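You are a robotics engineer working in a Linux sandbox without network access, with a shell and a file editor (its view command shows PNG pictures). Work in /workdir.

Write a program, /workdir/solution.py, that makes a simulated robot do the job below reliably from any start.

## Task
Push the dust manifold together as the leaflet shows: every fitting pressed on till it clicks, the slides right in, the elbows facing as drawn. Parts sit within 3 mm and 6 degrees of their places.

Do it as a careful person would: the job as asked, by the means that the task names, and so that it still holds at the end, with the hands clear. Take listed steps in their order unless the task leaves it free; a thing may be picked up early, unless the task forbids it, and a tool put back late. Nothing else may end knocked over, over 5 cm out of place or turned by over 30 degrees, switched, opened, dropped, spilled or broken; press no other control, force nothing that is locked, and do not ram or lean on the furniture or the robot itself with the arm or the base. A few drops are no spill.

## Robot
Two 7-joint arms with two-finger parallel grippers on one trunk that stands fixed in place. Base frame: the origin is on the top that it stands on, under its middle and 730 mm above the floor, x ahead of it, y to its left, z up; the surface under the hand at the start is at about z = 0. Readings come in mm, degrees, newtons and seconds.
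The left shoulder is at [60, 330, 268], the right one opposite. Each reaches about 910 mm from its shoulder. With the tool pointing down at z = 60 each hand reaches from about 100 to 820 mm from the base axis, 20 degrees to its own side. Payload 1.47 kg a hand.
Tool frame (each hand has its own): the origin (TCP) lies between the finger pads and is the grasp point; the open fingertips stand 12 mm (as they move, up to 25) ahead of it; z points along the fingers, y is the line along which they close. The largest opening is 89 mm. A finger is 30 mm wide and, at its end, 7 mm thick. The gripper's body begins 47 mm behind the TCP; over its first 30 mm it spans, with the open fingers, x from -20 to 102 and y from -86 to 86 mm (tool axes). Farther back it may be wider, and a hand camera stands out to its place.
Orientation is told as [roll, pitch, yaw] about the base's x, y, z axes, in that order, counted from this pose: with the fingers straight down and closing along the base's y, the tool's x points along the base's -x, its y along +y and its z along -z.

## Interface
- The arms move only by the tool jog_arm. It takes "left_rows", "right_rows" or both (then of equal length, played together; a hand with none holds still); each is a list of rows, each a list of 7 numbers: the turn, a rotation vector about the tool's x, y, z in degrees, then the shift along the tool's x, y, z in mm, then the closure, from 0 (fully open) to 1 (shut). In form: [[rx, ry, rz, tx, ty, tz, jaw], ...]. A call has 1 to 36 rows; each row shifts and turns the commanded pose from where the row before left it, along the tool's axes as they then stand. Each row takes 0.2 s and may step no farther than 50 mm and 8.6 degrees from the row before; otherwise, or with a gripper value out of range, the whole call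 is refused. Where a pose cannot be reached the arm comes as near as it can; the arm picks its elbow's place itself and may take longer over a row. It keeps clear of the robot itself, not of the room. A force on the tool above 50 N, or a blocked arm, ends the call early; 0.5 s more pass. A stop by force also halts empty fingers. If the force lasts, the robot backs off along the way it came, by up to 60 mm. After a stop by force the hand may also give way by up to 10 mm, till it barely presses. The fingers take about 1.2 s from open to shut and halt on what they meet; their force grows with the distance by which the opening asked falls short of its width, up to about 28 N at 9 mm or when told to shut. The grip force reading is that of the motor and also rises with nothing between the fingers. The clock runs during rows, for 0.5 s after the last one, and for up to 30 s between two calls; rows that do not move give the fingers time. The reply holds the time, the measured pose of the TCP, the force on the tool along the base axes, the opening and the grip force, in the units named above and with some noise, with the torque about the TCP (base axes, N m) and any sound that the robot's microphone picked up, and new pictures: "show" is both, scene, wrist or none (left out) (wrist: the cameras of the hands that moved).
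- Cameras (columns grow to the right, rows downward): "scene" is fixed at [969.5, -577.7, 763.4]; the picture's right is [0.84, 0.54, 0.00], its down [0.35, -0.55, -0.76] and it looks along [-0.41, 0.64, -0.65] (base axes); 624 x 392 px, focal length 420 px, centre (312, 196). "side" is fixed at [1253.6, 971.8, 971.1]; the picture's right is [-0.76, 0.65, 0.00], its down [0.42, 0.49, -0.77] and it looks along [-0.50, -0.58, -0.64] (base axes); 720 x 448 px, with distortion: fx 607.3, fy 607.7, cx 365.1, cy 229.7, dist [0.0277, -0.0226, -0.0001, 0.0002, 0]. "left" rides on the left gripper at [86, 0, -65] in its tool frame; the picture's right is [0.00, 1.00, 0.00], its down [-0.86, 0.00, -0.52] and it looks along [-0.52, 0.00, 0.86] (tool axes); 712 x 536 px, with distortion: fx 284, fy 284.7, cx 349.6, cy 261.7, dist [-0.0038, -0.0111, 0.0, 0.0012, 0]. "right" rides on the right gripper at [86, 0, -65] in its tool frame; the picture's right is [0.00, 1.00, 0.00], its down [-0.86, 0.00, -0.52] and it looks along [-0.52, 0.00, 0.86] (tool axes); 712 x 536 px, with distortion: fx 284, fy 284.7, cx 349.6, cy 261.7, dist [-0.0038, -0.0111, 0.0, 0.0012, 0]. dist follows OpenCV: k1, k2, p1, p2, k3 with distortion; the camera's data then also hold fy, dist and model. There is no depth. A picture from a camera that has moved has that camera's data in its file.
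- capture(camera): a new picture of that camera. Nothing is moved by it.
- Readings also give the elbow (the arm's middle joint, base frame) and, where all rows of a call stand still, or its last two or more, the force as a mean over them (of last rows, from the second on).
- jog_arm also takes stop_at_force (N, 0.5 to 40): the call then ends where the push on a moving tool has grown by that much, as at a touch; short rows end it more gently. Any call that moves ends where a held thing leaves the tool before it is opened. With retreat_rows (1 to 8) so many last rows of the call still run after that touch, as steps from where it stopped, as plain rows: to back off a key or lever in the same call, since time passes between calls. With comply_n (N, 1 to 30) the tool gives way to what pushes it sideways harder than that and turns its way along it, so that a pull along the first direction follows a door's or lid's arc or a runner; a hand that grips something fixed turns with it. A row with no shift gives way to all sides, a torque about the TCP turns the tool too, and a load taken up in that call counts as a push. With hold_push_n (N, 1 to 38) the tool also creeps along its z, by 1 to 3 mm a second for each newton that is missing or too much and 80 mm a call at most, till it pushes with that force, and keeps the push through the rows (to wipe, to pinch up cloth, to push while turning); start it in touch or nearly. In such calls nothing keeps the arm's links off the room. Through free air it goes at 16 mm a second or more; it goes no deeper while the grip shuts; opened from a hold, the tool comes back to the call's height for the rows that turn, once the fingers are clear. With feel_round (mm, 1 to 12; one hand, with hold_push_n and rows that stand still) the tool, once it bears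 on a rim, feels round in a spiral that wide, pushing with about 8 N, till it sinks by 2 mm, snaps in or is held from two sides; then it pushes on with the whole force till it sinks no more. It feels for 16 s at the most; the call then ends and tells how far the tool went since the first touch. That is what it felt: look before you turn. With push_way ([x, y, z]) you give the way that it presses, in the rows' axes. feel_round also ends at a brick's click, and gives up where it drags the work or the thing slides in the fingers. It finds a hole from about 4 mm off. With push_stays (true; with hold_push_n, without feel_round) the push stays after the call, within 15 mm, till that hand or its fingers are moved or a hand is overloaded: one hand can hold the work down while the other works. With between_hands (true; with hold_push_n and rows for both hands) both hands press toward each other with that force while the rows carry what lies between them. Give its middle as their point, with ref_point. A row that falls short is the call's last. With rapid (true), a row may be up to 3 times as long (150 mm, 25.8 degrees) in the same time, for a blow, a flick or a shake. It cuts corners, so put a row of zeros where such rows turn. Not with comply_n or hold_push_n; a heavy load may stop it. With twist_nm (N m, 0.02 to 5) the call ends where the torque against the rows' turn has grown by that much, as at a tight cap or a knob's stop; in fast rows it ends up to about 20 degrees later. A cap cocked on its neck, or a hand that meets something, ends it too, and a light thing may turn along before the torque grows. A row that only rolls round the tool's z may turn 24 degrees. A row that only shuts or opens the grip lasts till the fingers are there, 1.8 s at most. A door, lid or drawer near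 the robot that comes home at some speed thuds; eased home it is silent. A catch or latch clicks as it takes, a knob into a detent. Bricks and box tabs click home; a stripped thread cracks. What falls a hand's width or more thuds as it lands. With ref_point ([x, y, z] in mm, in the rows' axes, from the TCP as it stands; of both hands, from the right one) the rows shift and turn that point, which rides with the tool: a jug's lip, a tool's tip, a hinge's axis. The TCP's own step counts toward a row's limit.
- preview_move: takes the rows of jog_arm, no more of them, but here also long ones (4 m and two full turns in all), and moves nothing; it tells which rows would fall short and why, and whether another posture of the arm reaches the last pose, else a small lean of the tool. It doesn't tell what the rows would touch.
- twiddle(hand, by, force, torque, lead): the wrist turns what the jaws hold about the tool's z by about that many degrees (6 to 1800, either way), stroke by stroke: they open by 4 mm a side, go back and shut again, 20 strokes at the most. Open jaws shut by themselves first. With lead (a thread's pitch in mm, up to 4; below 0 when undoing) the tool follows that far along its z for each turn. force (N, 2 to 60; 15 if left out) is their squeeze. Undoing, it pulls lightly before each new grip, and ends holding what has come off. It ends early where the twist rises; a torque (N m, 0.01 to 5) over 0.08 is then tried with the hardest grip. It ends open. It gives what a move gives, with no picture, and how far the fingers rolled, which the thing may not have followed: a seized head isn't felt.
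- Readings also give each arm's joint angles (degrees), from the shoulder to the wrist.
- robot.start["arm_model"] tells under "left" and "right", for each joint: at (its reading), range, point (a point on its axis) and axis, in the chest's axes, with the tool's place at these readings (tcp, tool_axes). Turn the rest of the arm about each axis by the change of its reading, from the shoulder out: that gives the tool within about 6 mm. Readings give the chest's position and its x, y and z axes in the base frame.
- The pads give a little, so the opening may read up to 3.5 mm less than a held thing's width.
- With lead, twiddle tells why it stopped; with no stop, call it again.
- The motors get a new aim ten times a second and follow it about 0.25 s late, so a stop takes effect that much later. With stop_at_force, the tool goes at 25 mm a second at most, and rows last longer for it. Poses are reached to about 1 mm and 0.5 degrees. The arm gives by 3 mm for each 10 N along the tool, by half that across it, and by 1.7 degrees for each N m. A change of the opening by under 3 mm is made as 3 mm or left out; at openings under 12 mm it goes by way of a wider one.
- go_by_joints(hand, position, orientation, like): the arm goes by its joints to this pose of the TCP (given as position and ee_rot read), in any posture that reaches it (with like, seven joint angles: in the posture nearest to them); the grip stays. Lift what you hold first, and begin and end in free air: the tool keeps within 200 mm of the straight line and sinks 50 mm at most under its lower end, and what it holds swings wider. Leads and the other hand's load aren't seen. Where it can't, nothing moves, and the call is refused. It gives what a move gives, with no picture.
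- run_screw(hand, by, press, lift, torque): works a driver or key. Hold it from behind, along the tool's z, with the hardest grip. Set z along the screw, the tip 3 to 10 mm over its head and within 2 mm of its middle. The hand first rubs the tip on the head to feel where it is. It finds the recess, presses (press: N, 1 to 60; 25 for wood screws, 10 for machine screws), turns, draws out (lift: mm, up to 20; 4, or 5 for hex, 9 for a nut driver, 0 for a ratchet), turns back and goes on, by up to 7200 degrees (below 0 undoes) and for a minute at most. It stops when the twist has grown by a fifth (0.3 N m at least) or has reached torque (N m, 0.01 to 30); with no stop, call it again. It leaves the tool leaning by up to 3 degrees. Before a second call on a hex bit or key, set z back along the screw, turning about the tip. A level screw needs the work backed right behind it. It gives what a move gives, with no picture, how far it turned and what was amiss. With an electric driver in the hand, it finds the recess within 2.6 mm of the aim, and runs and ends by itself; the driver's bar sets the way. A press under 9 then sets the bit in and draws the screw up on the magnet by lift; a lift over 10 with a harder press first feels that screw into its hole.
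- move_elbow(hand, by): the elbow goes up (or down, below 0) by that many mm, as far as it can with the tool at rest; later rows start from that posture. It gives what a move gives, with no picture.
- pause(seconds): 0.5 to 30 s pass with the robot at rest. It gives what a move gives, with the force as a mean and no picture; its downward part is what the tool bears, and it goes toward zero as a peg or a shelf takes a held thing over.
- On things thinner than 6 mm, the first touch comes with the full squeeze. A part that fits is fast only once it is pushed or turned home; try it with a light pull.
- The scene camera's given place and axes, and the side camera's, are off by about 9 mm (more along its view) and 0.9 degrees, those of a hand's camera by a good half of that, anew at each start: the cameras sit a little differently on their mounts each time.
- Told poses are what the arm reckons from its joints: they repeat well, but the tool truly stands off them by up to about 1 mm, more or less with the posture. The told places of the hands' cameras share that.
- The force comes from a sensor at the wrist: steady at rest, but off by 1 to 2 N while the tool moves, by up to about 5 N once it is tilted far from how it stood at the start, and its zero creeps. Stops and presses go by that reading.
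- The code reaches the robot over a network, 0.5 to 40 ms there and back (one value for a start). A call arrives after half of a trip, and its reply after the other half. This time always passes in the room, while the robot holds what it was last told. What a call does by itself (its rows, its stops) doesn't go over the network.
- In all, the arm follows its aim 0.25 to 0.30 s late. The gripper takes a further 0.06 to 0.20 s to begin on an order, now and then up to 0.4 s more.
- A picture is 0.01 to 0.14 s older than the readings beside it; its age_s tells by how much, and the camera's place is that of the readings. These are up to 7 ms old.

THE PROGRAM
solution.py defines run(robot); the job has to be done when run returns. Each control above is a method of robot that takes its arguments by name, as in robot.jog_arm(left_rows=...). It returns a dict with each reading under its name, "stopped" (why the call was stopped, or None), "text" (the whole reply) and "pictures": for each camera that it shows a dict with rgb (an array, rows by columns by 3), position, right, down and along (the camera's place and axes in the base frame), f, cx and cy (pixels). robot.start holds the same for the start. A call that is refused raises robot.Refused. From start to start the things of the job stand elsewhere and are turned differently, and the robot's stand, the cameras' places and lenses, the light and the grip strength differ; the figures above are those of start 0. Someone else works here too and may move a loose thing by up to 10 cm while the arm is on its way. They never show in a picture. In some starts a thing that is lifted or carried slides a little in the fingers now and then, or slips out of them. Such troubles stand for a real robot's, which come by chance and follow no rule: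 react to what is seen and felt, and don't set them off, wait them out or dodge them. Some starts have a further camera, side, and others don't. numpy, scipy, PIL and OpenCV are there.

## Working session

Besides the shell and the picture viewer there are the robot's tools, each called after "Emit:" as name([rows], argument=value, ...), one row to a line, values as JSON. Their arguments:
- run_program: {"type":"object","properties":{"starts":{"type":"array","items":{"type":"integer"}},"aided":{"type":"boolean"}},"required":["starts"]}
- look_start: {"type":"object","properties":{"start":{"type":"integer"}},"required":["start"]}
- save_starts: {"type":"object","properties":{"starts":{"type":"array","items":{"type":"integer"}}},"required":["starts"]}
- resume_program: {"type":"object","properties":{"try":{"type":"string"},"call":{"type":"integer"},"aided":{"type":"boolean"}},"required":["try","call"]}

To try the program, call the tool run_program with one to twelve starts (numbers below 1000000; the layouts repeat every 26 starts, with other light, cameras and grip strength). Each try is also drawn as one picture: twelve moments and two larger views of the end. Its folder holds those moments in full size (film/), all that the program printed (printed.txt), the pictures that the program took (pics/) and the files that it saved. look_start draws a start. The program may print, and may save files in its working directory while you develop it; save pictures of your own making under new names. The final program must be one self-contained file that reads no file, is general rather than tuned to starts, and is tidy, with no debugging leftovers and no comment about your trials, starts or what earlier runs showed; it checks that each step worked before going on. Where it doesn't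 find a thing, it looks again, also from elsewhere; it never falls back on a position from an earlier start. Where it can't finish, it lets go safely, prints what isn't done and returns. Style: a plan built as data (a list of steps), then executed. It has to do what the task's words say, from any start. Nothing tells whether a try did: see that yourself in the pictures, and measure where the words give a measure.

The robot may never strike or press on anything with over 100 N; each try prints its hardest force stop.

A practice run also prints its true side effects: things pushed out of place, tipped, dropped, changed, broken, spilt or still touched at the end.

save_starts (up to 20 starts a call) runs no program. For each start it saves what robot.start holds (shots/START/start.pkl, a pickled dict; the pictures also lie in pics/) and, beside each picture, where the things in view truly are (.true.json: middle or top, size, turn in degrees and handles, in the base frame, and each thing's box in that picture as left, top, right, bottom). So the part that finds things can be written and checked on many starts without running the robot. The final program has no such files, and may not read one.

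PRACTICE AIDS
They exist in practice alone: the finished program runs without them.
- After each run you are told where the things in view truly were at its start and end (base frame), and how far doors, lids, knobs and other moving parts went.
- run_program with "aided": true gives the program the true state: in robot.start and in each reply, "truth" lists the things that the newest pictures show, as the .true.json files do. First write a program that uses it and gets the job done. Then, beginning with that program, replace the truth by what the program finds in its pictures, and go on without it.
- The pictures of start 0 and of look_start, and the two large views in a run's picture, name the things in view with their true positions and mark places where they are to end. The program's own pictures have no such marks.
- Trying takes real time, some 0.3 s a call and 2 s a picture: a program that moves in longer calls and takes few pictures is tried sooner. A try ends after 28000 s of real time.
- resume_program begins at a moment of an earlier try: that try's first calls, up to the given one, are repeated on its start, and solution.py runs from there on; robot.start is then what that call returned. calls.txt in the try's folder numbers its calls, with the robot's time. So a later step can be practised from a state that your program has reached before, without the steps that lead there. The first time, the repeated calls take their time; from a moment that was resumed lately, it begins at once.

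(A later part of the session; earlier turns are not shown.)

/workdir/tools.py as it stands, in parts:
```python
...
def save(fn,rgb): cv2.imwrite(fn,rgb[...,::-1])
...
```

```bash
cd /workdir && ls shots | head -40 && ls shots/9/pics && python - <<'E'
from PIL import Image
ims=[Image.open(f'shots/{s}/pics/000_scene.png').convert('RGB') for s in (0,9,23,24)]
w,h=ims[0].size
o=Image.new('RGB',(2*w,2*h))
for i,m in enumerate(ims): o.paste(m.resize((w,h)),((i%2)*w,(i//2)*h))
o.save('v/a.png')
E
cat jump.py; cat x1.py; cat ed.py; cat ov.sh; cat t13.py
```

```text
0
1
10
1000
11
12
13
14
15
16
17
18
19
2
20
2001
21
22
23
24
25
26
3
3002
35
4
49
5
50
6
61
7
75
76
8
9
000_left.json
000_left.png
000_left.true.json
000_right.json
000_right.png
000_right.true.json
000_scene.json
000_scene.png
000_scene.true.json
000_side.json
000_side.png
000_side.true.json
# jump.py run1 run2 ... > extra.py : survey replaced by the state that these runs had after it (picked by the arms' start place)
from dev import *
import sys,base64
out={}
for d in sys.argv[1:]:
    R=Run(d); e=list(R.steps.values())[0]
    out[tuple(np.round(R.start['left_position'],-1))]={k:e[k] for k in('poses','boards','cams')}
print('import base64\n_S=pickle.loads(base64.b64decode(%r))'%base64.b64encode(pickle.dumps(out)))
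print('''def _survey(self,_):
    b=_G['bench']=self.bench; e=min(_S.items(),key=lambda kv:np.linalg.norm(np.subtract(kv[0],self.rig.reading['left_position'])))[1]; P=e['poses']
    b.chamber.pose=P['chamber']; b.leaflet.pose=P['leaflet']; b.pegs=[Thing('pegs',pegs_shape(),P['pegs'])]; b.boards=[Thing('board',board_shape(),x) for x in e['boards']]
    for p in b.parts.values(): p.pose=P[p.name]
    for a in b.rig.arms: a.camera.mount,a.camera.cast=e['cams'][a.side]
    if hasattr(b,'keep_out'): b.rig.zones=b.keep_out()
    b.rig.obstacles=b.obstacles(); self.surveyed=True
Job.survey=_survey''')
import base64
_S=pickle.loads(base64.b64decode(b'gASVTB4AAAAAAAB9lCiMFm51bXB5Ll9jb3JlLm11bHRpYXJyYXmUjAZzY2FsYXKUk5SMBW51bXB5lIwFZHR5cGWUk5SMAmY4lImIh5RSlChLA4wBPJROTk5K/////0r/////SwB0lGJDCAAAAAAAAHRAlIaUUpRoA2gJQwgAAAAAAIBrQJSGlFKUaANoCUMIAAAAAAAgd0CUhpRSlIeUfZQojAVwb3Nlc5R9lCiMB2NoYW1iZXKUaAGMDF9yZWNvbnN0cnVjdJSTlGgEjAduZGFycmF5lJOUSwCFlEMBYpSHlFKUKEsBSwRLBIaUaAaMAmY4lImIh5RSlChLA2gKTk5OSv////9K/////0sAdJRiiUOAfEn42GVx5T/UXWLxvMDnv75TUmIqtBQ+wpbLhRuXeUDTXWLxvMDnP3tJ+NhlceU/heHisGTVHz5RBZILOldJQNpWKE5bwCK+S2qQ9Zza9737///////vPw5V68QCJYE+AAAAAAAAAAAAAAAAAAAAAAAAAAAAAAAAAAAAAAAA8D+UdJRijAdsZWFmbGV0lGgbaB1LAIWUaB+HlFKUKEsBSwRLBIaUaCWJQ4A78wsQV6HgPx3c00gZJtM/iH2mHaGb6b80CNfgNqpxQA3AGO7ZVus/K7OAxc5Lx7+L9qLQdiffP8hHPW60bmRAJHoWNCiE0b070Wz0N/ntv86CqTjMada/QsnOcpaJbUAAAAAAAAAAAAAAAAAAAAAAAAAAAAAAAAAAAAAAAADwP5R0lGKMBHBlZ3OUaBtoHUsAhZRoH4eUUpQoSwFLBEsEhpRoJYlDgCeyN9shBOc/kAsEk1075r+ZTpVq8v0EvuG7BfxF2oVAkAsEk1075j8msjfbIQTnP1fB9E12VRY+OVoI+xPNbUD6uJp5SN7/vdLeTXkTWxe+/v//////7z/Gwp8WDLJivgAAAAAAAAAAAAAAAAAAAAAAAAAAAAAAAAAAAAAAAPA/lHSUYowDY2FwlGgbaB1LAIWUaB+HlFKUKEsBSwRLBIaUaCWJQ4ACdR3MOP7vP18i/0ZbNjE/2BF3/iZVlb+k2+J893hmQMuK3m8Rxx6/M4K/As3/7z+1IYHe+I58P9fA06kulXPApGpN5H9VlT/NXxkO0op8v8ZTQOIF/u8/6bBfOAFSIkAAAAAAAAAAAAAAAAAAAAAAAAAAAAAAAAAAAAAAAADwP5R0lGKMB2FkYXB0b3KUaBtoHUsAhZRoH4eUUpQoSwFLBEsEhpRoJYlDgKT/qN5+6d0/oOnZcnQi3z8FuK+tG5/nv1B+IboroHVANYMxLFZ/3D9fUN1ECfDiPzQupWiJgOU/heYehO1EXUAZkh2whXDoPxhgj3xMkeS/7f+BDZC1rj+u/yzOpZc9QAAAAAAAAAAAAAAAAAAAAAAAAAAAAAAAAAAAAAAAAPA/lHSUYowIcmVkIGdhdGWUaBtoHUsAhZRoH4eUUpQoSwFLBEsEhpRoJYlDgJ2zCQl3AeY/DwEuPYE757+V6YM0XiJWvzn/U5OJsWtA7lR4QoM75z8Den9ycAHmP5O4AycC2WE/57w1/wObZ8B9JLm2Z2NFv+zt+5XxTmS/k3zpG/n/7z9a9SgYt6sjQAAAAAAAAAAAAAAAAAAAAAAAAAAAAAAAAAAAAAAAAPA/lHSUYowJcmVkIHNsaWRllGgbaB1LAIWUaB+HlFKUKEsBSwRLBIaUaCWJQ4DTvWZQUJ/iv9eMnXfIBeo/wKQ5I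aacdz8ASAPLRid3QPVNe1XfBeq/myR7UGuf4r8GX2BX23FHP8YaeDvlC27AU7Rj19YfcD9hP1vBA39xv1IfJ57c/+8/DzvCNj6nI0AAAAAAAAAAAAAAAAAAAAAAAAAAAAAAAAAAAAAAAADwP5R0lGKMC2xhcmdlIHJpc2VylGgbaB1LAIWUaB+HlFKUKEsBSwRLBIaUaCWJQ4D7SwBOz4nnP4UYq4KPfts/meP54w3D4L/uyNa2bGeKQKd6RLT65t4/o6Q1JFbdyj8A5a6zrzTrP988Q9yH/W1AKOsidkNp3j9Fbm0+9Rrsv6u8MzZQKau/TWlxxAgmQEAAAAAAAAAAAAAAAAAAAAAAAAAAAAAAAAAAAAAAAADwP5R0lGKMC2xhcmdlIGVsYm93lGgbaB1LAIWUaB+HlFKUKEsBSwRLBIaUaCWJQ4AO4YiYi4TlP9MapnDlFb2/ARnfl4ln5z8U+ReDfK+GQFQaBt0T2ta/fCOhhp1K7b/9oPR4lNHHP66vX3vEf25AxzhOfzW/5D/zHcJmx7jYv/95R0Gf/uS/BIQ/j1o7R0AAAAAAAAAAAAAAAAAAAAAAAAAAAAAAAAAAAAAAAADwP5R0lGKMC3llbGxvdyBnYXRllGgbaB1LAIWUaB+HlFKUKEsBSwRLBIaUaCWJQ4Bbwi1rRPDiv8u45LtBy+m/m1O0/0j3Wb//H/euDRdwQNGEEAkby+k/8tfuQkDw4r/UWuH5cxh4P7HWv1pJLVzA/jElMKpDd7+8S6l2WA5iP9HnKxTZ/+8/6E2ongfPI0AAAAAAAAAAAAAAAAAAAAAAAAAAAAAAAAAAAAAAAADwP5R0lGKMDHllbGxvdyBzbGlkZZRoG2gdSwCFlGgfh5RSlChLAUsESwSGlGgliUOAiINXoo2a5b9y1nWDHZvnvw/GJs6bgXm/EfX/jcPva0CkVP3/A5vnPwi+GiPGmuW/D5en2st5cj+sbUOJDuF2wKed422F2X6/GptwEDVeWb/6VfkAwv/vPxRKKWUC0iNAAAAAAAAAAAAAAAAAAAAAAAAAAAAAAAAAAAAAAAAA8D+UdJRijAxtZWRpdW0gcmlzZXKUaBtoHUsAhZRoH4eUUpQoSwFLBEsEhpRoJYlDgBO/g/H27Ow/nQ55024F1r9HKMSl00HQv/VAzGRe14BA2JqXiV8z0b95ys6lzZN0P1ksaQt80u6/pYksDGGdcUDmksBg2UrVP4DGNjCvC+4/gn3/Qt+Ctr/JqLEjSZs8QAAAAAAAAAAAAAAAAAAAAAAAAAAAAAAAAAAAAAAAAPA/lHSUYowMbWVkaXVtIGVsYm93lGgbaB1LAIWUaB+HlFKUKEsBSwRLBIaUaCWJQ4AjCiWnevDjv1CnnQstrKC/cLkh2rcB6b8iuscP2m+HQNitXp6iHOe/vlncceIS2j9taHr8nuLhPwNgX9LfYmJAstWD9fU10z/LG9RVkzTtP9Y2Xn59wNG/JPvG0x0AQEAAAAAAAAAAAAAAAAAAAAAAAAAAAAAAAAAAAAAAAADwP5R0lGKMCWJsdWUgZ2F0ZZRoG2gdSwCFlGgfh5RSlChLAUsESwSGlGgliUOA+bT9X+upgD+R2zzfMf/vv/hXsgQxYoc/sjM8+2GQY0CDjBhftP/vP3ABuDYQm4A/VScA5wuxZL/O+TKbBVZgwDuEhh5g7mM/rvsnJsBshz8Qao+bcP/vPyuh57oMASRAAAAAAAAAAAAAAAAAAAAAAAAAAAAAAAAAAAAAAAAA8D+UdJRijApibHVlIHNsaWRllGgbaB1LAIWUaB+HlFKUKEsBSwRLBIaUaCWJQ4DglNpW+SbmP5Q6rLWlF+e/8rYtkwNVcr8dFZyn9TRyQCz5eSu2F+c/92Q6dQYn5j8T6hltr+sqP5rDbDHr8m/A0gr+2sYqaD9jR3M1jZ9rv0JwmvPq/+8/KkodIiyYI0AAAAAAAAAAAAAAAAAAAAAAAAAAAAAAAAAAAAAAAADwP5R0lGKMC3NtYWxsIHJpc2VylGgbaB1LAIWUaB+HlFKUKEsBSwRLBIaUaCWJQ4CoG5E4h1vCP7P2vZLHNtk/ZfYnRzwN7T/SuTjo8iiFQKAjY7WroOA/YdHOSzcG6D9jkrgPpxravw0C16fdiHVASkAnd/Lz6r8lCK82sffgP+Z3YlKH17i/sjviLEQAOkAAAAAAAAAAAAAAAAAAAAAAAAAAAAAAAAAAAAAAAADwP5R0lGKMC3NtYWxsIGVsYm93lGgbaB1LAIWUaB+HlFKUKEsBSwRLBIaUaCWJQ4DfRxfRMHXuv+bei7HL5NI/0YliSJlJtb+7GVKm4AWLQIllPd2VB3U/2fL3xL1U0j/sDKvUq6juP0le8jpwzmdA0E8iTU6g0z8L49466SrtP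xQizvVoi9G/ETrSwpZ6PEAAAAAAAAAAAAAAAAAAAAAAAAAAAAAAAAAAAAAAAADwP5R0lGJ1jAZib2FyZHOUXZQoaBtoHUsAhZRoH4eUUpQoSwFLBEsEhpRoJYlDgNctjjIAC+c/EeRoAT805r/HmbWd89gDvvlj0Syk14VAEeRoAT805j/WLY4yAAvnP7PeauwfPRU+A7zchCDTbUB2S9jFSF3+vRU/mqQDLha+/v//////7z8GFsojcwRgvgAAAAAAAAAAAAAAAAAAAAAAAAAAAAAAAAAAAAAAAPA/lHSUYmgbaB1LAIWUaB+HlFKUKEsBSwRLBIaUaCWJQ4C2E0mclSXmPzr6pfkXGee/YHCbEvEnAb71YrQh7BJsQDr6pfkXGec/thNJnJUl5j/UwGarC4sTPjTvOXYuEGjAvygiMOtWAL5cS1fUoLcTvvz//////+8/v9h6l/o7YD4AAAAAAAAAAAAAAAAAAAAAAAAAAAAAAAAAAAAAAADwP5R0lGJljARjYW1zlH2UKIwEbGVmdJRoG2gdSwCFlGgfh5RSlChLAUsESwSGlGgliUOAfflYVs3/7z/BvjBEZoZRP4FDkpu9IXw/LkSBXmoN6z+7UNncKBJRv3pf0MTt/+8/iMxAfJCJcL+ApMyNx3gBwCvqY9k0Jny/bmXRW/WBcD/ESZxxvf/vP/WC8eyNSvM/AAAAAAAAAAAAAAAAAAAAAAAAAAAAAAAAAAAAAAAA8D+UdJRiaBtoHUsAhZRoH4eUUpQoSwFLA4WUaCWJQxgAAAAAAKyFv8L1KFzfW5C/oJmZmUf90L+UdJRihpSMBXJpZ2h0lGgbaB1LAIWUaB+HlFKUKEsBSwRLBIaUaCWJQ4BERRadfP/vP4tnuvu/34Y/yB4oq9dOSD/suTFA8kHwP3KnJcCO24a/YdKJ8RP/7z9mtHYDDYmEv9jNS4y5lAhACM/dKJj5S788Wt1zYYSEP4tfvv6V/+8/vs5114prCUAAAAAAAAAAAAAAAAAAAAAAAAAAAAAAAAAAAAAAAADwP5R0lGJoG2gdSwCFlGgfh5RSlChLAUsDhZRoJYlDGBCuR+E6WHS/ynoUrscuYr9AMzMzIw7Jv5R0lGKGlHV1aANoCUMIAAAAAACgeUCUhpRSlGgDaAlDCAAAAAAAgGtAlIaUUpRoA2gJQwgAAAAAAGBzQJSGlFKUh5R9lChoF32UKIwHY2hhbWJlcpRoG2gdSwCFlGgfh5RSlChLAUsESwSGlGgGjAJmOJSJiIeUUpQoSwNoCk5OTkr/////Sv////9LAHSUYolDgGpo34qheOW/iCMfUjO657/k3k3fbfrsPeQB+RVE/XlAiSMfUjO65z9maN+KoXjlv1BRtc2lWe69I3GaSCurRsB+ilI2T/n0PRbgvdHt9aE9+///////7z+AUULXOkh4PgAAAAAAAAAAAAAAAAAAAAAAAAAAAAAAAAAAAAAAAPA/lHSUYowHbGVhZmxldJRoG2gdSwCFlGgfh5RSlChLAUsESwSGlGjYiUOAtxuTVIwA5r/OU/8mYjznv+M4OxF/VcG9dpUNhYzHdEDQU/8mYjznP7kbk1SMAOa/Ti9oJsFmzr2FWMPviLVtwPSFlLtKULQ9HADzdKm+0L0BAAAAAADwPw2WVwUAAOg/AAAAAAAAAAAAAAAAAAAAAAAAAAAAAAAAAAAAAAAA8D+UdJRijARwZWdzlGgbaB1LAIWUaB+HlFKUKEsBSwRLBIaUaNiJQ4AsLmJ7Q6Lmv0cB/jL5nua/Ge6W9CNoE76SuPyYIntnQEkB/jL5nuY/KC5ie0Oi5r9ftWm8YdkSvtX9hhpvuGRAlVcXWmO6ub2bghh7CQ0bvgIAAAAAAPA/j4mwA7K/Wb4AAAAAAAAAAAAAAAAAAAAAAAAAAAAAAAAAAAAAAADwP5R0lGKMA2NhcJRoG2gdSwCFlGgfh5RSlChLAUsESwSGlGjYiUOA0bEt3vb/7z9+DBTU2NsDP9ZZpR1qLGg/NQFCvqcFfkC8NuOTOlLhvmuNel+W/+8/eBm5QAOOhL8BtS2j0itywOH+N2vmLGi/ygmhHfqNhD9ZY/E9jf/vP+rezrqasSBAAAAAAAAAAAAAAAAAAAAAAAAAAAAAAAAAAAAAAAAA8D+UdJRijAdhZGFwdG9ylGgbaB1LAIWUaB+HlFKUKEsBSwRLBIaUaNiJQ4BBCQ8dsgvKP77X31rMbOO/t+YiBvmU6L9P/YZe6YuCQOnU2e5hm+S/9LntHr9B4D+F/c/nDE7iv24yHbA0ZnnAcECW6JGZ5z/gqP1B/43jPyTUMiP2ZtK/6h6wMquKQkAAAAAAAAAAAAAAAAAAAAAAAAAAAAAAAAAAAAAAAADwP5R0lGKMCHJlZCBnYXRll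GgbaB1LAIWUaB+HlFKUKEsBSwRLBIaUaNiJQ4Al6+m8QeztvyMxtOKhrtY/5TVc22dyUj+baGToSc6DQNz62/Gerta/9N1eGBHs7b+YJfsGLYV7v0u6t56tsW/Adlu47bjDVb9SzdymSV57v7rOxFXP/+8/bGWWqIwgIkAAAAAAAAAAAAAAAAAAAAAAAAAAAAAAAAAAAAAAAADwP5R0lGKMCXJlZCBzbGlkZZRoG2gdSwCFlGgfh5RSlChLAUsESwSGlGjYiUOAhSH+hmUx5r8j9u1Eug3nv+f89Y0i11w/k5v6MyHVg0CPAdHFvQ3nP1CGqSFmMea/9LtQYjm0QT8CsFtCsSVgwNNrhPG4P0s/zJV8EKHqWj9l099x/P/vP2G+cq84TSJAAAAAAAAAAAAAAAAAAAAAAAAAAAAAAAAAAAAAAAAA8D+UdJRijAtsYXJnZSByaXNlcpRoG2gdSwCFlGgfh5RSlChLAUsESwSGlGjYiUOAu8CVPlS8kz+uCJz8qlzRP2jSVn04y+6/AmCCuofsSEA+cXLN5aXWP/lnq9Mgv+w/0lWIPUyp0D/jTdCDduhgQNu2dA5K7O0/scB9c5Ad1r+lPMSYxSS0vwn/GimToEBAAAAAAAAAAAAAAAAAAAAAAAAAAAAAAAAAAAAAAAAA8D+UdJRijAtsYXJnZSBlbGJvd5RoG2gdSwCFlGgfh5RSlChLAUsESwSGlGjYiUOAwpFTaDBppb88SKheZ23Uv4PdC4f0S+6/nhya7egIbkC4Ka9bIkjuv7HOckx6RNQ/mFyWLlqhsL8XOfRdWC1jQEDJFnwEhNQ/2Sq/kD+V7D+9k9v5lS3Uv7G4YJbTr0JAAAAAAAAAAAAAAAAAAAAAAAAAAAAAAAAAAAAAAAAA8D+UdJRijAt5ZWxsb3cgZ2F0ZZRoG2gdSwCFlGgfh5RSlChLAUsESwSGlGjYiUOAD2M4vY0D57+qCKkztjvmPzAqDcaf0Xo//1km3ynpgEDN6rWw8Dvmv/uywwp+A+e/M82Qnwuab7+iTXtKgaxpwB0GNU1QnmA/1Mm5cXf/fb9HABdxw//vPwCGSdCB/iFAAAAAAAAAAAAAAAAAAAAAAAAAAAAAAAAAAAAAAAAA8D+UdJRijAx5ZWxsb3cgc2xpZGWUaBtoHUsAhZRoH4eUUpQoSwFLBEsEhpRo2IlDgHNgF1NMvNY/1OCE46bp7b/plcd6gzxgv9PHntxf7IhAOhaxHKrp7T+YrTdOPrzWP3tNd7RZV14/fjy63OC/bMDBEsgHltNQv8so+eILkWS/jUjtSPj/7z+qh37M68wiQAAAAAAAAAAAAAAAAAAAAAAAAAAAAAAAAAAAAAAAAPA/lHSUYowMbWVkaXVtIHJpc2VylGgbaB1LAIWUaB+HlFKUKEsBSwRLBIaUaNiJQ4DuAhSl1QTqP4C+UEuUHuA/1T7q8JSs0j8piRA0CMdoQP/lV9zrF9I/qTR7SPGxuD8PpREq+YnuvxN20u2ehlNA/DZK5r9I4L8uvuPyeXjrP/Q4LKmxYLC/UeD9U+YePUAAAAAAAAAAAAAAAAAAAAAAAAAAAAAAAAAAAAAAAADwP5R0lGKMDG1lZGl1bSBlbGJvd5RoG2gdSwCFlGgfh5RSlChLAUsESwSGlGjYiUOA0TRAJ9ak3T99z0pmwefTv2ShT3N/juq/9SGuPgZKc0CpQhtlNljrv7D2bWzXdbc/Yw8JJFpc4L9PNPXKb0plQL5A7dTBFs4/AktOymxF7j9ixXyl65XMv/DHAM8H7z5AAAAAAAAAAAAAAAAAAAAAAAAAAAAAAAAAAAAAAAAA8D+UdJRijAlibHVlIGdhdGWUaBtoHUsAhZRoH4eUUpQoSwFLBEsEhpRo2IlDgFgwWxMUvO8/iDNxrL5owL/M5S0JQz2CPyzzKEKYZ4FA3sGca9tnwD/wzXPyYbzvP4BO2H5QF20/RadUNb/idcCCjWLEZgWDv35YAG+9f2O/VMw/m5//7z+vx0WzSs4hQAAAAAAAAAAAAAAAAAAAAAAAAAAAAAAAAAAAAAAAAPA/lHSUYowKYmx1ZSBzbGlkZZRoG2gdSwCFlGgfh5RSlChLAUsESwSGlGjYiUOAnylilkLH6z87fm5VmMXfP00/iRXkAiQ/OjHiq3vxhUC0VTVefMXfv4pCtZ0mx+s/ERBhoQ9cdj9PjH8FzsRlwAOAYaxQHWU/J1NuamG4c78LOnK64P/vPzx/h1mbZCJAAAAAAAAAAAAAAAAAAAAAAAAAAAAAAAAAAAAAAAAA8D+UdJRijAtzbWFsbCByaXNlcpRoG2gdSwCFlGgfh5RSlChLAUsESwSGlGjYiUOAFQf7Dldl7T+1yu9gVzXDv/UwMQ7xZNc/ZRkpSnaJVkB3v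sKvmCzVv4rTUQo1Wss/LXnS39pp7T8w1+FBBFMYwOq6oqBwp8u/Wxhoosrj7r96z38HfMXCP5qIkwEqBi9AAAAAAAAAAAAAAAAAAAAAAAAAAAAAAAAAAAAAAAAA8D+UdJRijAtzbWFsbCBlbGJvd5RoG2gdSwCFlGgfh5RSlChLAUsESwSGlGjYiUOALmLu/IAy6D/SLTPvlKvXv76c2J9eRuG/rAD3J9jfaEAeQdRxqgfjv2YLW5YDmqa/gQcRGxew6b86RwXLjTB1QLG9unDcedE/FOiymoey7T9fLXfYcTbQv0gWPpWs4ztAAAAAAAAAAAAAAAAAAAAAAAAAAAAAAAAAAAAAAAAA8D+UdJRidWiZXZQoaBtoHUsAhZRoH4eUUpQoSwFLBEsEhpRo2IlDgBpGLqTFnOa/+U6DgXak5r+PvLukHg8TvrdD9Ta1bmdA+k6DgXak5j8XRi6kxZzmv7jmQCBW/BG+o4/oPTy6ZEBvmOlULrvHvcjI9JLxMRq+AgAAAAAA8D9mlt1VWYhbvgAAAAAAAAAAAAAAAAAAAAAAAAAAAAAAAAAAAAAAAPA/lHSUYmgbaB1LAIWUaB+HlFKUKEsBSwRLBIaUaNiJQ4BKHATBATDmv2APSzAVD+e/fO7bGhuLyb0Y/SroanGDQF8PSzAVD+c/SxwEwQEw5r9M63625T7DvTYrm3GiOXDAjMT84mq9nr1JB+/tIsDPvf3//////+8/QO/yYqMScb4AAAAAAAAAAAAAAAAAAAAAAAAAAAAAAAAAAAAAAADwP5R0lGJlaKd9lCiMBGxlZnSUaBtoHUsAhZRoH4eUUpQoSwFLBEsEhpRo2IlDgGqdsQLv/+8/Fxz6PYRfb79DLhJtfk1UPytzObu/hNA/IBmOcXJlbz+wkRcc6//vP6T8EGbTvWK/dYCjgB/G9j/EYXaAsShUv9X5oiq/x2I/bA/S5vj/7z+dSp+++VchQAAAAAAAAAAAAAAAAAAAAAAAAAAAAAAAAAAAAAAAAPA/lHSUYmgbaB1LAIWUaB+HlFKUKEsBSwOFlGjYiUMY8FG4HgXrij8K16NwvaJ0vwCamZl5ipm/lHSUYoaUjAVyaWdodJRoG2gdSwCFlGgfh5RSlChLAUsESwSGlGjYiUOAqtx4Xmb/7z/bZVIf3s+FP1sbQT+3jne/OrE+iV1bCEBHB4yl6ryFvzlp7YNg/+8/Uvxe5j24eT/bXUT5kvooQHmup8Jh1Hc/kCzVfb93eb+G2lL4s//vP6kRJ6HhoiLAAAAAAAAAAAAAAAAAAAAAAAAAAAAAAAAAAAAAAAAA8D+UdJRiaBtoHUsAhZRoH4eUUpQoSwFLA4WUaNiJQxggXI/C9WV2v3gUrkcRK6i/QDMzM1sYur+UdJRihpR1dXUu'))
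def _survey(self,_):
    b=_G['bench']=self.bench; e=min(_S.items(),key=lambda kv:np.linalg.norm(np.subtract(kv[0],self.rig.reading['left_position'])))[1]; P=e['poses']
    b.chamber.pose=P['chamber']; b.leaflet.pose=P['leaflet']; b.pegs=[Thing('pegs',pegs_shape(),P['pegs'])]; b.boards=[Thing('board',board_shape(),x) for x in e['boards']]
    for p in b.parts.values(): p.pose=P[p.name]
    for a in b.rig.arms: a.camera.mount,a.camera.cast=e['cams'][a.side]
    if hasattr(b,'keep_out'): b.rig.zones=b.keep_out()
    b.rig.obstacles=b.obstacles(); self.surveyed=True
Job.survey=_survey
def _probe(self,_):
    b=self.bench; p=b.parts['red gate' if b.parts['red gate'].middle[0]<400 else 'large riser']; note(p.name)
    pl=Planner(b,p); picks=pl.picks(); note([(h.arm.side,round(h.cost,1)) for h in picks][:6], Counter(h.arm.side for h in picks))
    h=[h for h in picks if h.arm.side==('left' if p.kind=='gate' else 'right')][0]; a=h.arm; b.rig.obstacles=b.obstacles()
    a.other.park(); a.open_to(pl.grips.widths[h.grip]+PLAY)
    def gaps(q):
        T,L=a.linkage.balls(q); m=np.vstack([L,carry_balls(T,a.hand_balls())]); out=[]
        for n,o in(('mast',mast_balls()),('other',a.other.balls()),):
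            d=cdist(m[:,:3],o[:,:3])-o[:,3]-m[:,3:]; i,j=np.unravel_index(d.argmin(),d.shape); out.append('%s %.0f (%d,%d)'%(n,d.min(),i,j))
        return out
    try: a.go(backed(h.tool,STAND_OFF),h.empty_posture)
    except Halt as e: note(e)
    q0=a.posture
    for f in np.linspace(.1,1,10):
        q=q0+(h.empty_posture-q0)*f
        try: a.hop(a.linkage.forward(q)[0],q,0); note('ok',q,gaps(q))
        except Halt as e: note('no',q,gaps(q))
    ch=inverse(a.aim)@backed(h.tool,10); r=b.rig.robot.preview_move(**{a.side+'_rows':[[*rotvec_of(ch[:3,:3]),*ch[:3,3],a.jaw]]}); note(r['text'][:600])
    for back in(65,40,15): a.move(backed(h.tool,back),step=8,stop_at_force=6); note(backed(h.tool,back)[:3,3],a.posture,gaps(a.posture))
Job.probe=_probe
def make_plan(): return [Step(1,'survey'),Step(2,'probe')]
def sub(path, old, new, count=1):
    path='/workdir/src/'+path if '/' not in path else path
    s=open(path).read(); assert old in s, (path, old); open(path,'w').write(s.replace(old,new,count))
def cut(path, start, end, new):
    path='/workdir/src/'+path if '/' not in path else path
    s=open(path).read(); i=s.index(start); j=s.index(end,i) if end else len(s); open(path,'w').write(s[:i]+new+s[j:])
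#!/bin/sh
# overview of a run: only what went amiss
for d in /workdir/runs/$1*; do echo "== $(basename $d)"; python - "$d" <<'P'
import sys,re
cur=None; out=[]
for i,l in enumerate(open(sys.argv[1]+'/log.txt'),1):
    s=l.strip()
    if s.startswith('> fit '): cur=s[6:]; out.append([i,cur,[]]); continue
    if not out:
        if 'MISSING' in s or 'HALT' in s: print('  survey:',s[:90])
        m=re.match(r'(\w+ ?\w*) err \[(.*?)\]',s)
        if m and max(abs(float(x)) for x in m.group(2).split())>4: print('  survey:',s[:70])
        continue
    e=out[-1][2]
    if 'HALT' in s: e.append('%d HALT %s'%(i,re.sub(r' -?\d\.\d\d| nan','',s[8:])[:75]))
    elif s.startswith('< next_move'):
        t=re.sub(r' ?cpu.*','',s[12:].strip()); e.append(t)
    elif s.startswith(('> press_home','> make_room','> tour')): e.append(s[2:])
    elif 'feel=' in s: e.append('feel')
    elif s.startswith('< confirm') and 'False' in s: e.append('%d unconfirmed'%i)
    elif s.startswith('< inspect'):
        m=re.search(r'([\d.]+|inf) mm ([\d.]+|inf) deg',s)
        if float(m.group(1))>1.3 or float(m.group(2))>2.5: e.append('%d insp %s/%s'%(i,*m.groups()))
    elif re.search('STOP.*(50 N|above|blocked|exceed)',s): e.append('%d BIGFORCE'%i)
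    elif s.startswith(('Not done','real','Traceback','The mani')): out.append([i,s[:110],['']])
for i,c,e in out:
    if len(e)>1 or (e and (e[0]=='' or not re.match(r'[0-6]\.\d [lr]\S+ [lr]\S+$',e[0]))): print(' ',i,c,'|',' ; '.join(e)[:int(sys.argv[2]) if len(sys.argv)>2 else 420])
P
done
from dev import *
import sys
ORDER=['adaptor','cap']+[c+' '+k for k in('gate','slide') for c in('blue','yellow','red')]+[c+' '+k for k in('riser','elbow') for c in('small','medium','large')]
class R0: pass
def world(s):
    P,B,S=pickle.load(open(f'world/{s}.pkl','rb')); r=R0(); r.start=S; rig=Rig(r); b=Bench(rig)
    b.chamber.pose=P['chamber']; b.leaflet.pose=P['leaflet']; b.pegs=[Thing('pegs',pegs_shape(),P['pegs'])]; b.boards=[Thing('board',board_shape(),x) for x in B]
    for p in b.parts.values(): p.pose=P[p.name]
    return b
def desc(h): return '%s g%d w%.0f lean %.0f c%.1f'%(h.arm.side[0],h.grip,0,angle_between(h.tool[:3,2],-Z),h.cost)
if __name__=='__main__':
  for s in sys.argv[2:][int(sys.argv[1])::2]:
    b=world(s); out=[]
    for n in ORDER:
        p=b.parts[n]; t=time.time()
        if p.pose is not None:
            pl=Planner(b,p); m=pl.next_move()
            txt=('%.1f '%m.cost+('' if m.seats else 'REST ')+' '.join('%s%.0f/%.0f'%(h.arm.side[0],pl.grips.widths[h.grip],angle_between(h.tool[:3,2],-Z)) for h in m.holds)+(' z%.0f'%m.holds[1].at[2,3] if len(m.holds)>2 else '')) if m else 'NONE picks %d'%len(pl.picks())
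            if not m or m.cost>5 or not m.seats: out.append('%s t%.0f %s %.0fs'%(n,angle_between(p.pose[:3,2],Z),txt,time.time()-t))
        p.pose=b.seat_of(p); b.fix(p)
    print(s,'\n   '.join(out),flush=True)
```

View /workdir/v/a.png

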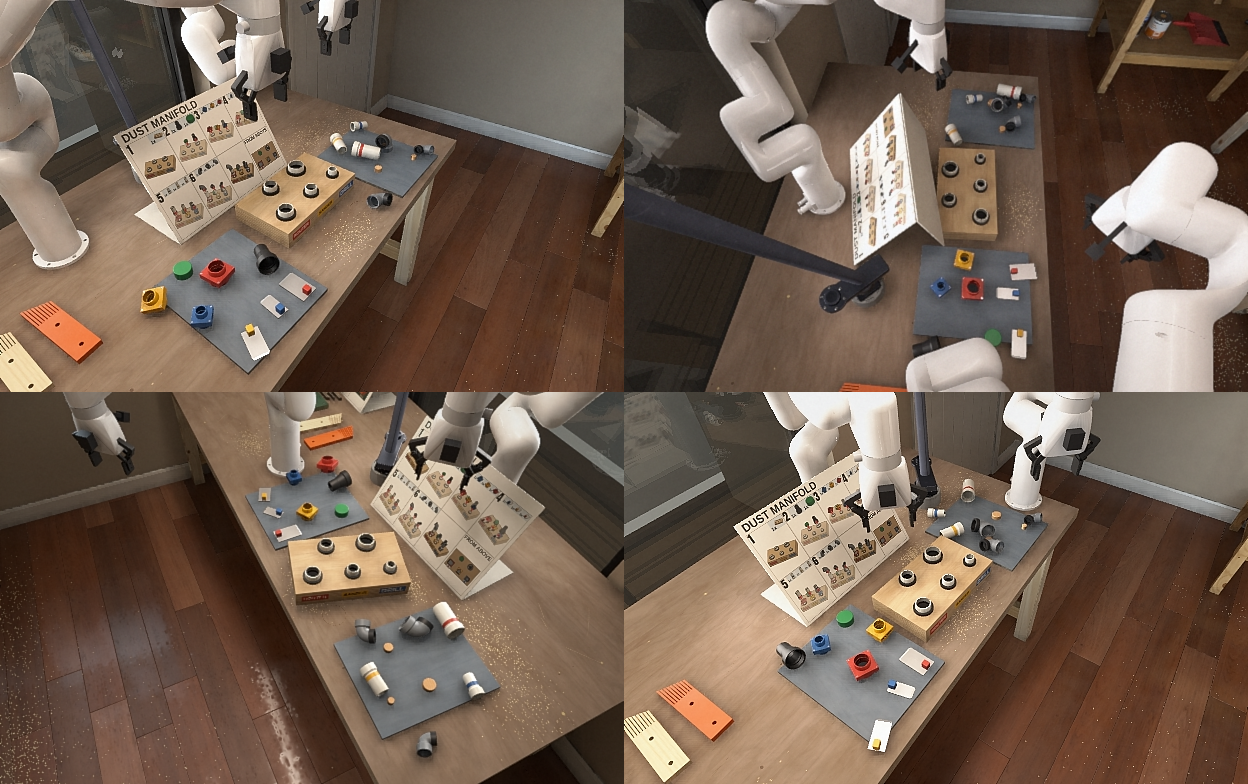

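```bash
cd /workdir && cat src/f_vision.py
```

```text
# ---------------------------------------------------------------- pictures

class Camera:
    """A camera, how it sits compared with what is told of it, and its latest cast of colour and brightness."""

    def __init__(self, name):
        self.name, self.mount, self.cast = name, np.eye(4), np.zeros(3)


class View:
    """A picture, the camera that took it and how much of it the robot covered."""
    BORDER, HEADINGS = 80, 8

    def __init__(self, picture, camera, robot_balls):
        self.picture, self.camera, self.robot_balls = picture, camera, robot_balls
        axes = np.transpose([picture["right"], picture["down"], picture["along"]])
        self.told = pose(picture["position"], Rotation.from_matrix(axes).as_matrix())
        self.focal = np.array([picture["f"], picture.get("fy", picture["f"])], float)
        self.centre = np.array([picture["cx"], picture["cy"]], float)
        self.size = np.array(picture["rgb"].shape[1::-1])
        self.lens = [float(k) for k in picture.get("dist", np.zeros(5))]
        self.image = cv2.GaussianBlur(np.sqrt(picture["rgb"].astype(np.float32) / 255), (0, 0), .7)
        self.cast, self.covered_for, self.covered, self.cue_maps = camera.cast, None, None, {}

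    @property
    def pose(self):
        return self.told @ self.camera.mount

    @property
    def eye(self):
        return self.pose[:3, 3]

    def local(self, points):
        return carry(inverse(self.pose), points)

    def pixels(self, local):
        """Where points in the camera's frame appear; those behind it land far outside the picture."""
        depth = np.maximum(local[..., 2], 1e-3)
        x, y = np.clip(local[..., 0] / depth, -50, 50), np.clip(local[..., 1] / depth, -50, 50)
        k1, k2, p1, p2, k3 = self.lens
        square = np.minimum(x * x + y * y, 1.3 * float(np.sum((self.size / 2 / self.focal) ** 2)))
        grown = 1 + square * (k1 + square * (k2 + square * k3)) + 2 * np.clip(p1 * y + p2 * x, -.1, .1)
        return np.stack([x * grown + p2 * square, y * grown + p1 * square], -1) * self.focal + self.centre

    def project(self, points):
        return self.pixels(self.local(points))

    def scale_at(self, point):
        """Pixels to a mm."""
        return self.focal[0] / max(self.local(point)[2], 30)

    @property
    def cover(self):
        """For each pixel, the depth at which the robot blocks it."""
        if self.covered_for is not self.camera.mount:
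            self.covered_for, self.covered = self.camera.mount, np.full(self.size[::-1], np.inf, np.float32)
            local, radii = self.local(self.robot_balls[:, :3]), self.robot_balls[:, 3]
            pixels, depths = self.pixels(local), local[:, 2]
            for i in np.argsort(-depths):
                if depths[i] > 1.5 * radii[i] and abs(pixels[i]).max() < 2000:
                    radius = self.focal[0] * radii[i] * np.linalg.norm(local[i]) / depths[i] ** 2
                    cv2.circle(self.covered, np.round(pixels[i]).astype(int).tolist(), int(radius) + 3, depths[i], -1)
        return self.covered

    def sees(self, points, things=()):
        """Which of the points are in the picture and hidden neither by the robot nor by the things."""
        local, eye = self.local(points), self.eye
        pixels = self.pixels(local)
        seen = np.all((pixels > 4) & (pixels < self.size - 5), axis=1) & (local[:, 2] > 20)
        seen[seen] = self.cover[tuple(pixels[seen, ::-1].astype(int).T)] > local[seen, 2]
        rays = unit(points - eye)
        for thing in things:
            off = thing.middle - eye
            near = seen & (off @ off - (rays @ off) ** 2 < thing.shape.radius ** 2)
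            if near.any():
                back = inverse(thing.pose)
                seen[near] = ~thing.shape.hides(carry(back, points[near]), carry(back, eye))
        return seen

    def tones(self):
        """The three measures by which paints are told apart, for each pixel."""
        red, green, blue = cv2.split(np.log(cv2.GaussianBlur(self.picture["rgb"], (0, 0), .8).astype(np.float32) + 8))
        return np.dstack([red - green, green - blue, (red + green + blue) / 3])

    def balance(self, things):
        """Takes out the picture's cast of colour and brightness, by the bare wood and the grey boards in it."""
        tones, casts = self.tones(), [np.tile(self.camera.cast, (20, 1))]
        for thing, (name, tone) in product(things, (("wood", (.21, .29, 5.15)), ("grey", (0, -.01, 4.7)))):
            points = carry(thing.pose, thing.shape.painted(name)[::20])
            columns, rows = np.round(self.project(points[self.sees(points, things)])).astype(int).T
            casts.append(tones[rows, columns] - tone)
        self.cast = self.camera.cast = np.median(np.vstack(casts), 0)
        self.cue_maps = {}
        self.__dict__.pop("paints", None)

    @cached_property
    def paints(self):
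        """For each paint and pixel, from 0 to 255, how well the two agree."""
        measures = list(zip(cv2.split(self.tones() - self.cast.astype(np.float32)), (.04, .04, .2)))
        return np.stack([(255 * np.prod([np.clip(.5 + np.minimum(value - low, high - value) / (2 * softness), 0, 1)
                                         for (value, softness), (low, high) in zip(measures, ranges)], 0)).astype(np.uint8)
                         for ranges in PAINTS.values()])

    @cached_property
    def edges(self):
        """For each heading and pixel, from 0 to 255, how clearly an edge runs that way."""
        dx, dy = (cv2.Sobel(self.image, cv2.CV_32F, *order, scale=1 / 8) for order in ((1, 0), (0, 1)))
        xx, yy, xy = (cv2.GaussianBlur(cv2.transform(a * b, np.ones((1, 3))), (0, 0), .8)
                      for a, b in ((dx, dx), (dy, dy), (dx, dy)))
        energy = xx + yy
        energy += .016 ** 2 + .3 * cv2.GaussianBlur(energy, (0, 0), 2.5)
        angles = 2 * np.pi * np.arange(self.HEADINGS) / self.HEADINGS
        return np.stack([(255 * np.maximum((yy - xx) * float(np.cos(a)) - 2 * xy * float(np.sin(a)), 0) / energy).astype(np.uint8)
                         for a in angles])

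    def cues(self, slack):
        """Half-size maps of the evidence for each heading of edge within so many pixels, and for each paint."""
        if slack not in self.cue_maps:
            disc = cv2.getStructuringElement(cv2.MORPH_ELLIPSE, (2 * slack + 1, 2 * slack + 1))
            edges = np.stack([cv2.GaussianBlur(cv2.dilate(edge, disc)[::2, ::2].astype(np.float32), (0, 0), .3 * slack)
                              for edge in self.edges])
            edges -= cv2.GaussianBlur(edges.mean(0), (0, 0), 1.5 * slack)
            maps = np.vstack([edges / 2, self.paints[:, ::2, ::2] * np.float32(.4) - 60]) * np.isinf(self.cover[::2, ::2])
            self.cue_maps[slack] = np.pad(maps.astype(np.int8), [(0, 0)] + 2 * [(self.BORDER, self.BORDER)])
        return self.cue_maps[slack]

    def nearest_edges(self, pixels, normals, width):
        """How far along each normal the likeliest edge lies, and how far it can be trusted."""
        offsets = np.arange(-np.ceil(2.5 * width + 1), np.ceil(2.5 * width + 1) + .1, .5)
        lines = (pixels[:, None] + offsets[:, None] * normals[:, None]).astype(np.float32)
        along = normals[:, None, ::-1].astype(np.float32) * np.float32([1.2, -1.2])
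        left, right = (cv2.remap(self.image, lines + aside, None, cv2.INTER_LINEAR, borderMode=cv2.BORDER_REPLICATE)
                       for aside in (along, -along))
        middle = (left + right) / 2
        slope = np.linalg.norm(middle[:, 2:] - middle[:, :-2], axis=2)
        skew = np.linalg.norm((left - right)[:, 2:-2], axis=2) / 2.4
        before, peak, after, offsets = slope[:, :-2], slope[:, 1:-1], slope[:, 2:], offsets[2:-2]
        trust = (peak >= before) * (peak > after) * peak ** 2 / (peak ** 2 + .018 ** 2 + 6 * skew ** 2)
        trust = trust * np.exp(-.5 * (offsets / width) ** 2)
        best = np.arange(len(pixels)), trust.argmax(1)
        bend = np.minimum(before[best] - 2 * peak[best] + after[best], -1e-9)
        return offsets[best[1]] + np.clip(.25 * (before[best] - after[best]) / bend, -.5, .5), trust[best]

    def measure(self, thing, others, slack, count):
        """For the thing's visible edge points: where they are, how a shift moves them, the misses and the trust."""
        points, tangents = thing.shape.edges(carry(inverse(thing.pose), self.eye), count)
        points, tangents = carry(thing.pose, points), tangents @ thing.pose[:3, :3].T
        seen = self.sees(points, others)
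        points, tangents = points[seen], tangents[seen]
        if not len(points):
            return points, points, np.zeros(0), np.zeros(0)
        pixels, *nudged = self.project(points + np.vstack([np.zeros(3), np.eye(3)])[:, None] * .01)
        rates = np.stack(nudged - pixels, 1) / .01
        normals = unit(np.einsum("ni,nij->nj", tangents, rates))[:, ::-1] * [1, -1]
        width = float(np.clip(slack * self.scale_at(points.mean(0)), .9, 14))
        misses, trust = self.nearest_edges(pixels, normals, width)
        return points, np.einsum("nij,nj->ni", rates, normals) / width, misses / width, trust


def twist(about, change):
    """A small shift and a turn about a point."""
    return shifted(turned_about(about, change[3:]), change[:3])


def refine(things, views, slacks, others=(), count=400, calibrate=False):
    """Moves the things, and with calibrate the cameras on their mounts, until their edges meet those in the views."""
    cameras = list({view.camera: 0 for view in views}) if calibrate else []
    block = {owner: slice(6 * i, 6 * i + 6) for i, owner in enumerate(things + cameras)}
    damping = np.diag(np.concatenate([thing.stiffness for thing in things] + [[.05] * 3 + [3] * 3 for _ in cameras]))
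    moved = np.zeros(len(damping))
    for slack in slacks:
        rates, misses, trusts = [], [], []
        for thing, view in product(things, views):
            points, pulls, miss, trust = view.measure(thing, [t for t in others if t is not thing], slack, count)
            rate = np.zeros((len(points), len(damping)))
            rate[:, block[thing]] = np.hstack([pulls, np.radians(np.cross(points - thing.middle, pulls))])
            if calibrate:
                axes = view.pose[:3, :3]
                rate[:, block[view.camera]] = -np.hstack([pulls @ axes, np.radians(np.cross(points - view.eye, pulls)) @ axes])
            rates.append(rate), misses.append(miss), trusts.append(trust)
        rates, misses, trusts = np.vstack(rates), np.concatenate(misses), np.concatenate(trusts)
        change = np.zeros(len(damping))
        for _ in range(5):
            weighted = rates.T * trusts / (1 + (misses - rates @ change) ** 2 / .6) ** 2
            change = np.linalg.solve(weighted @ rates + damping, weighted @ misses - damping @ moved)
        moved[:6 * len(things)] += change[:6 * len(things)]
        for thing in things:
            thing.pose = twist(thing.middle, change[block[thing]]) @ thing.pose
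        for camera in cameras:
            camera.mount = camera.mount @ twist(np.zeros(3), change[block[camera]])


def support(thing, views, others=(), slack=.5):
    """From 0 to 1, how well the views bear out a thing's edges and paint; what cannot be seen earns little."""
    others = [other for other in others if other is not thing]
    edges, paints = [np.full(25, .25)], [np.full(5, .5)]
    for view in views:
        edges.append(view.measure(thing, others, slack, 300)[3])
        points, paint = thing.shape.skin(carry(inverse(thing.pose), view.eye), 80)
        points = carry(thing.pose, points)
        seen = view.sees(points, others)
        columns, rows = np.round(view.project(points[seen])).astype(int).T
        paints.append(view.paints[paint[seen], rows, columns] / 255)
    return np.concatenate(edges).mean() * np.concatenate(paints).mean() ** (.15 if thing.in_shadow else .5)


def scan(shape, poses, shifts, views, slack):
    """Shifts each pose to where the shape's sketch suits the views best; gives the poses and their scores."""
    scores = np.zeros((len(poses), len(shifts)), np.float32)
    for view in views:
        maps = view.cues(int(np.clip(round(slack * view.scale_at(carry(poses, shape.middle).mean(0))), 1, 8)))
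        height, width = maps.shape[1:]
        for start in range(0, len(poses), 250):
            frames = inverse(view.pose) @ poses[start:start + 250]
            edges, tangents, skin, paints = shape.sketch(unit(inverse(frames)[:, :3, 3] - shape.middle))
            pixels = view.pixels(carry(frames, np.hstack([edges, skin])))
            ahead = view.pixels(carry(frames, edges + tangents)) - pixels[:, :edges.shape[1]]
            headings = np.round(azimuth_of(ahead) * view.HEADINGS / 180).astype(int) % view.HEADINGS
            spots = np.clip(pixels / 2 + view.BORDER + .5, view.BORDER / 2, np.subtract((width, height), view.BORDER / 2 + 1))
            spots = spots.astype(int) @ (1, width) + np.hstack([headings, paints + view.HEADINGS]) * height * width
            middles = carry(frames, shape.middle)[:, None]
            moves = (view.pixels(middles + shifts @ view.pose[:3, :3]) - view.pixels(middles)) / 2
            moves = np.round(np.clip(moves, -view.BORDER / 2, view.BORDER / 2)).astype(int) @ (1, width)
            cells = spots.astype(np.int32)[..., None] + moves.astype(np.int32)[:, None]
            scores[start:start + 250] += maps.ravel().take(cells).sum(1, dtype=np.int16)
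    return shifted(poses, shifts[scores.argmax(1)]), scores.max(1) / (shape.SKETCH_EDGES + shape.SKETCH_SKIN) / len(views)


def distinct(shape, poses, scores, count, apart):
    """The best poses that differ from each other by so many mm."""
    corners = carry(poses, shape.middle + .6 * (shape.high - shape.low) * np.vstack([np.eye(3), -np.eye(3)]))
    scores, chosen = scores.copy(), []
    while len(chosen) < count and np.isfinite(scores.max()):
        chosen.append(scores.argmax())
        scores[np.linalg.norm(corners - corners[chosen[-1]], axis=2).mean(1) < apart] = -np.inf
    return chosen
```

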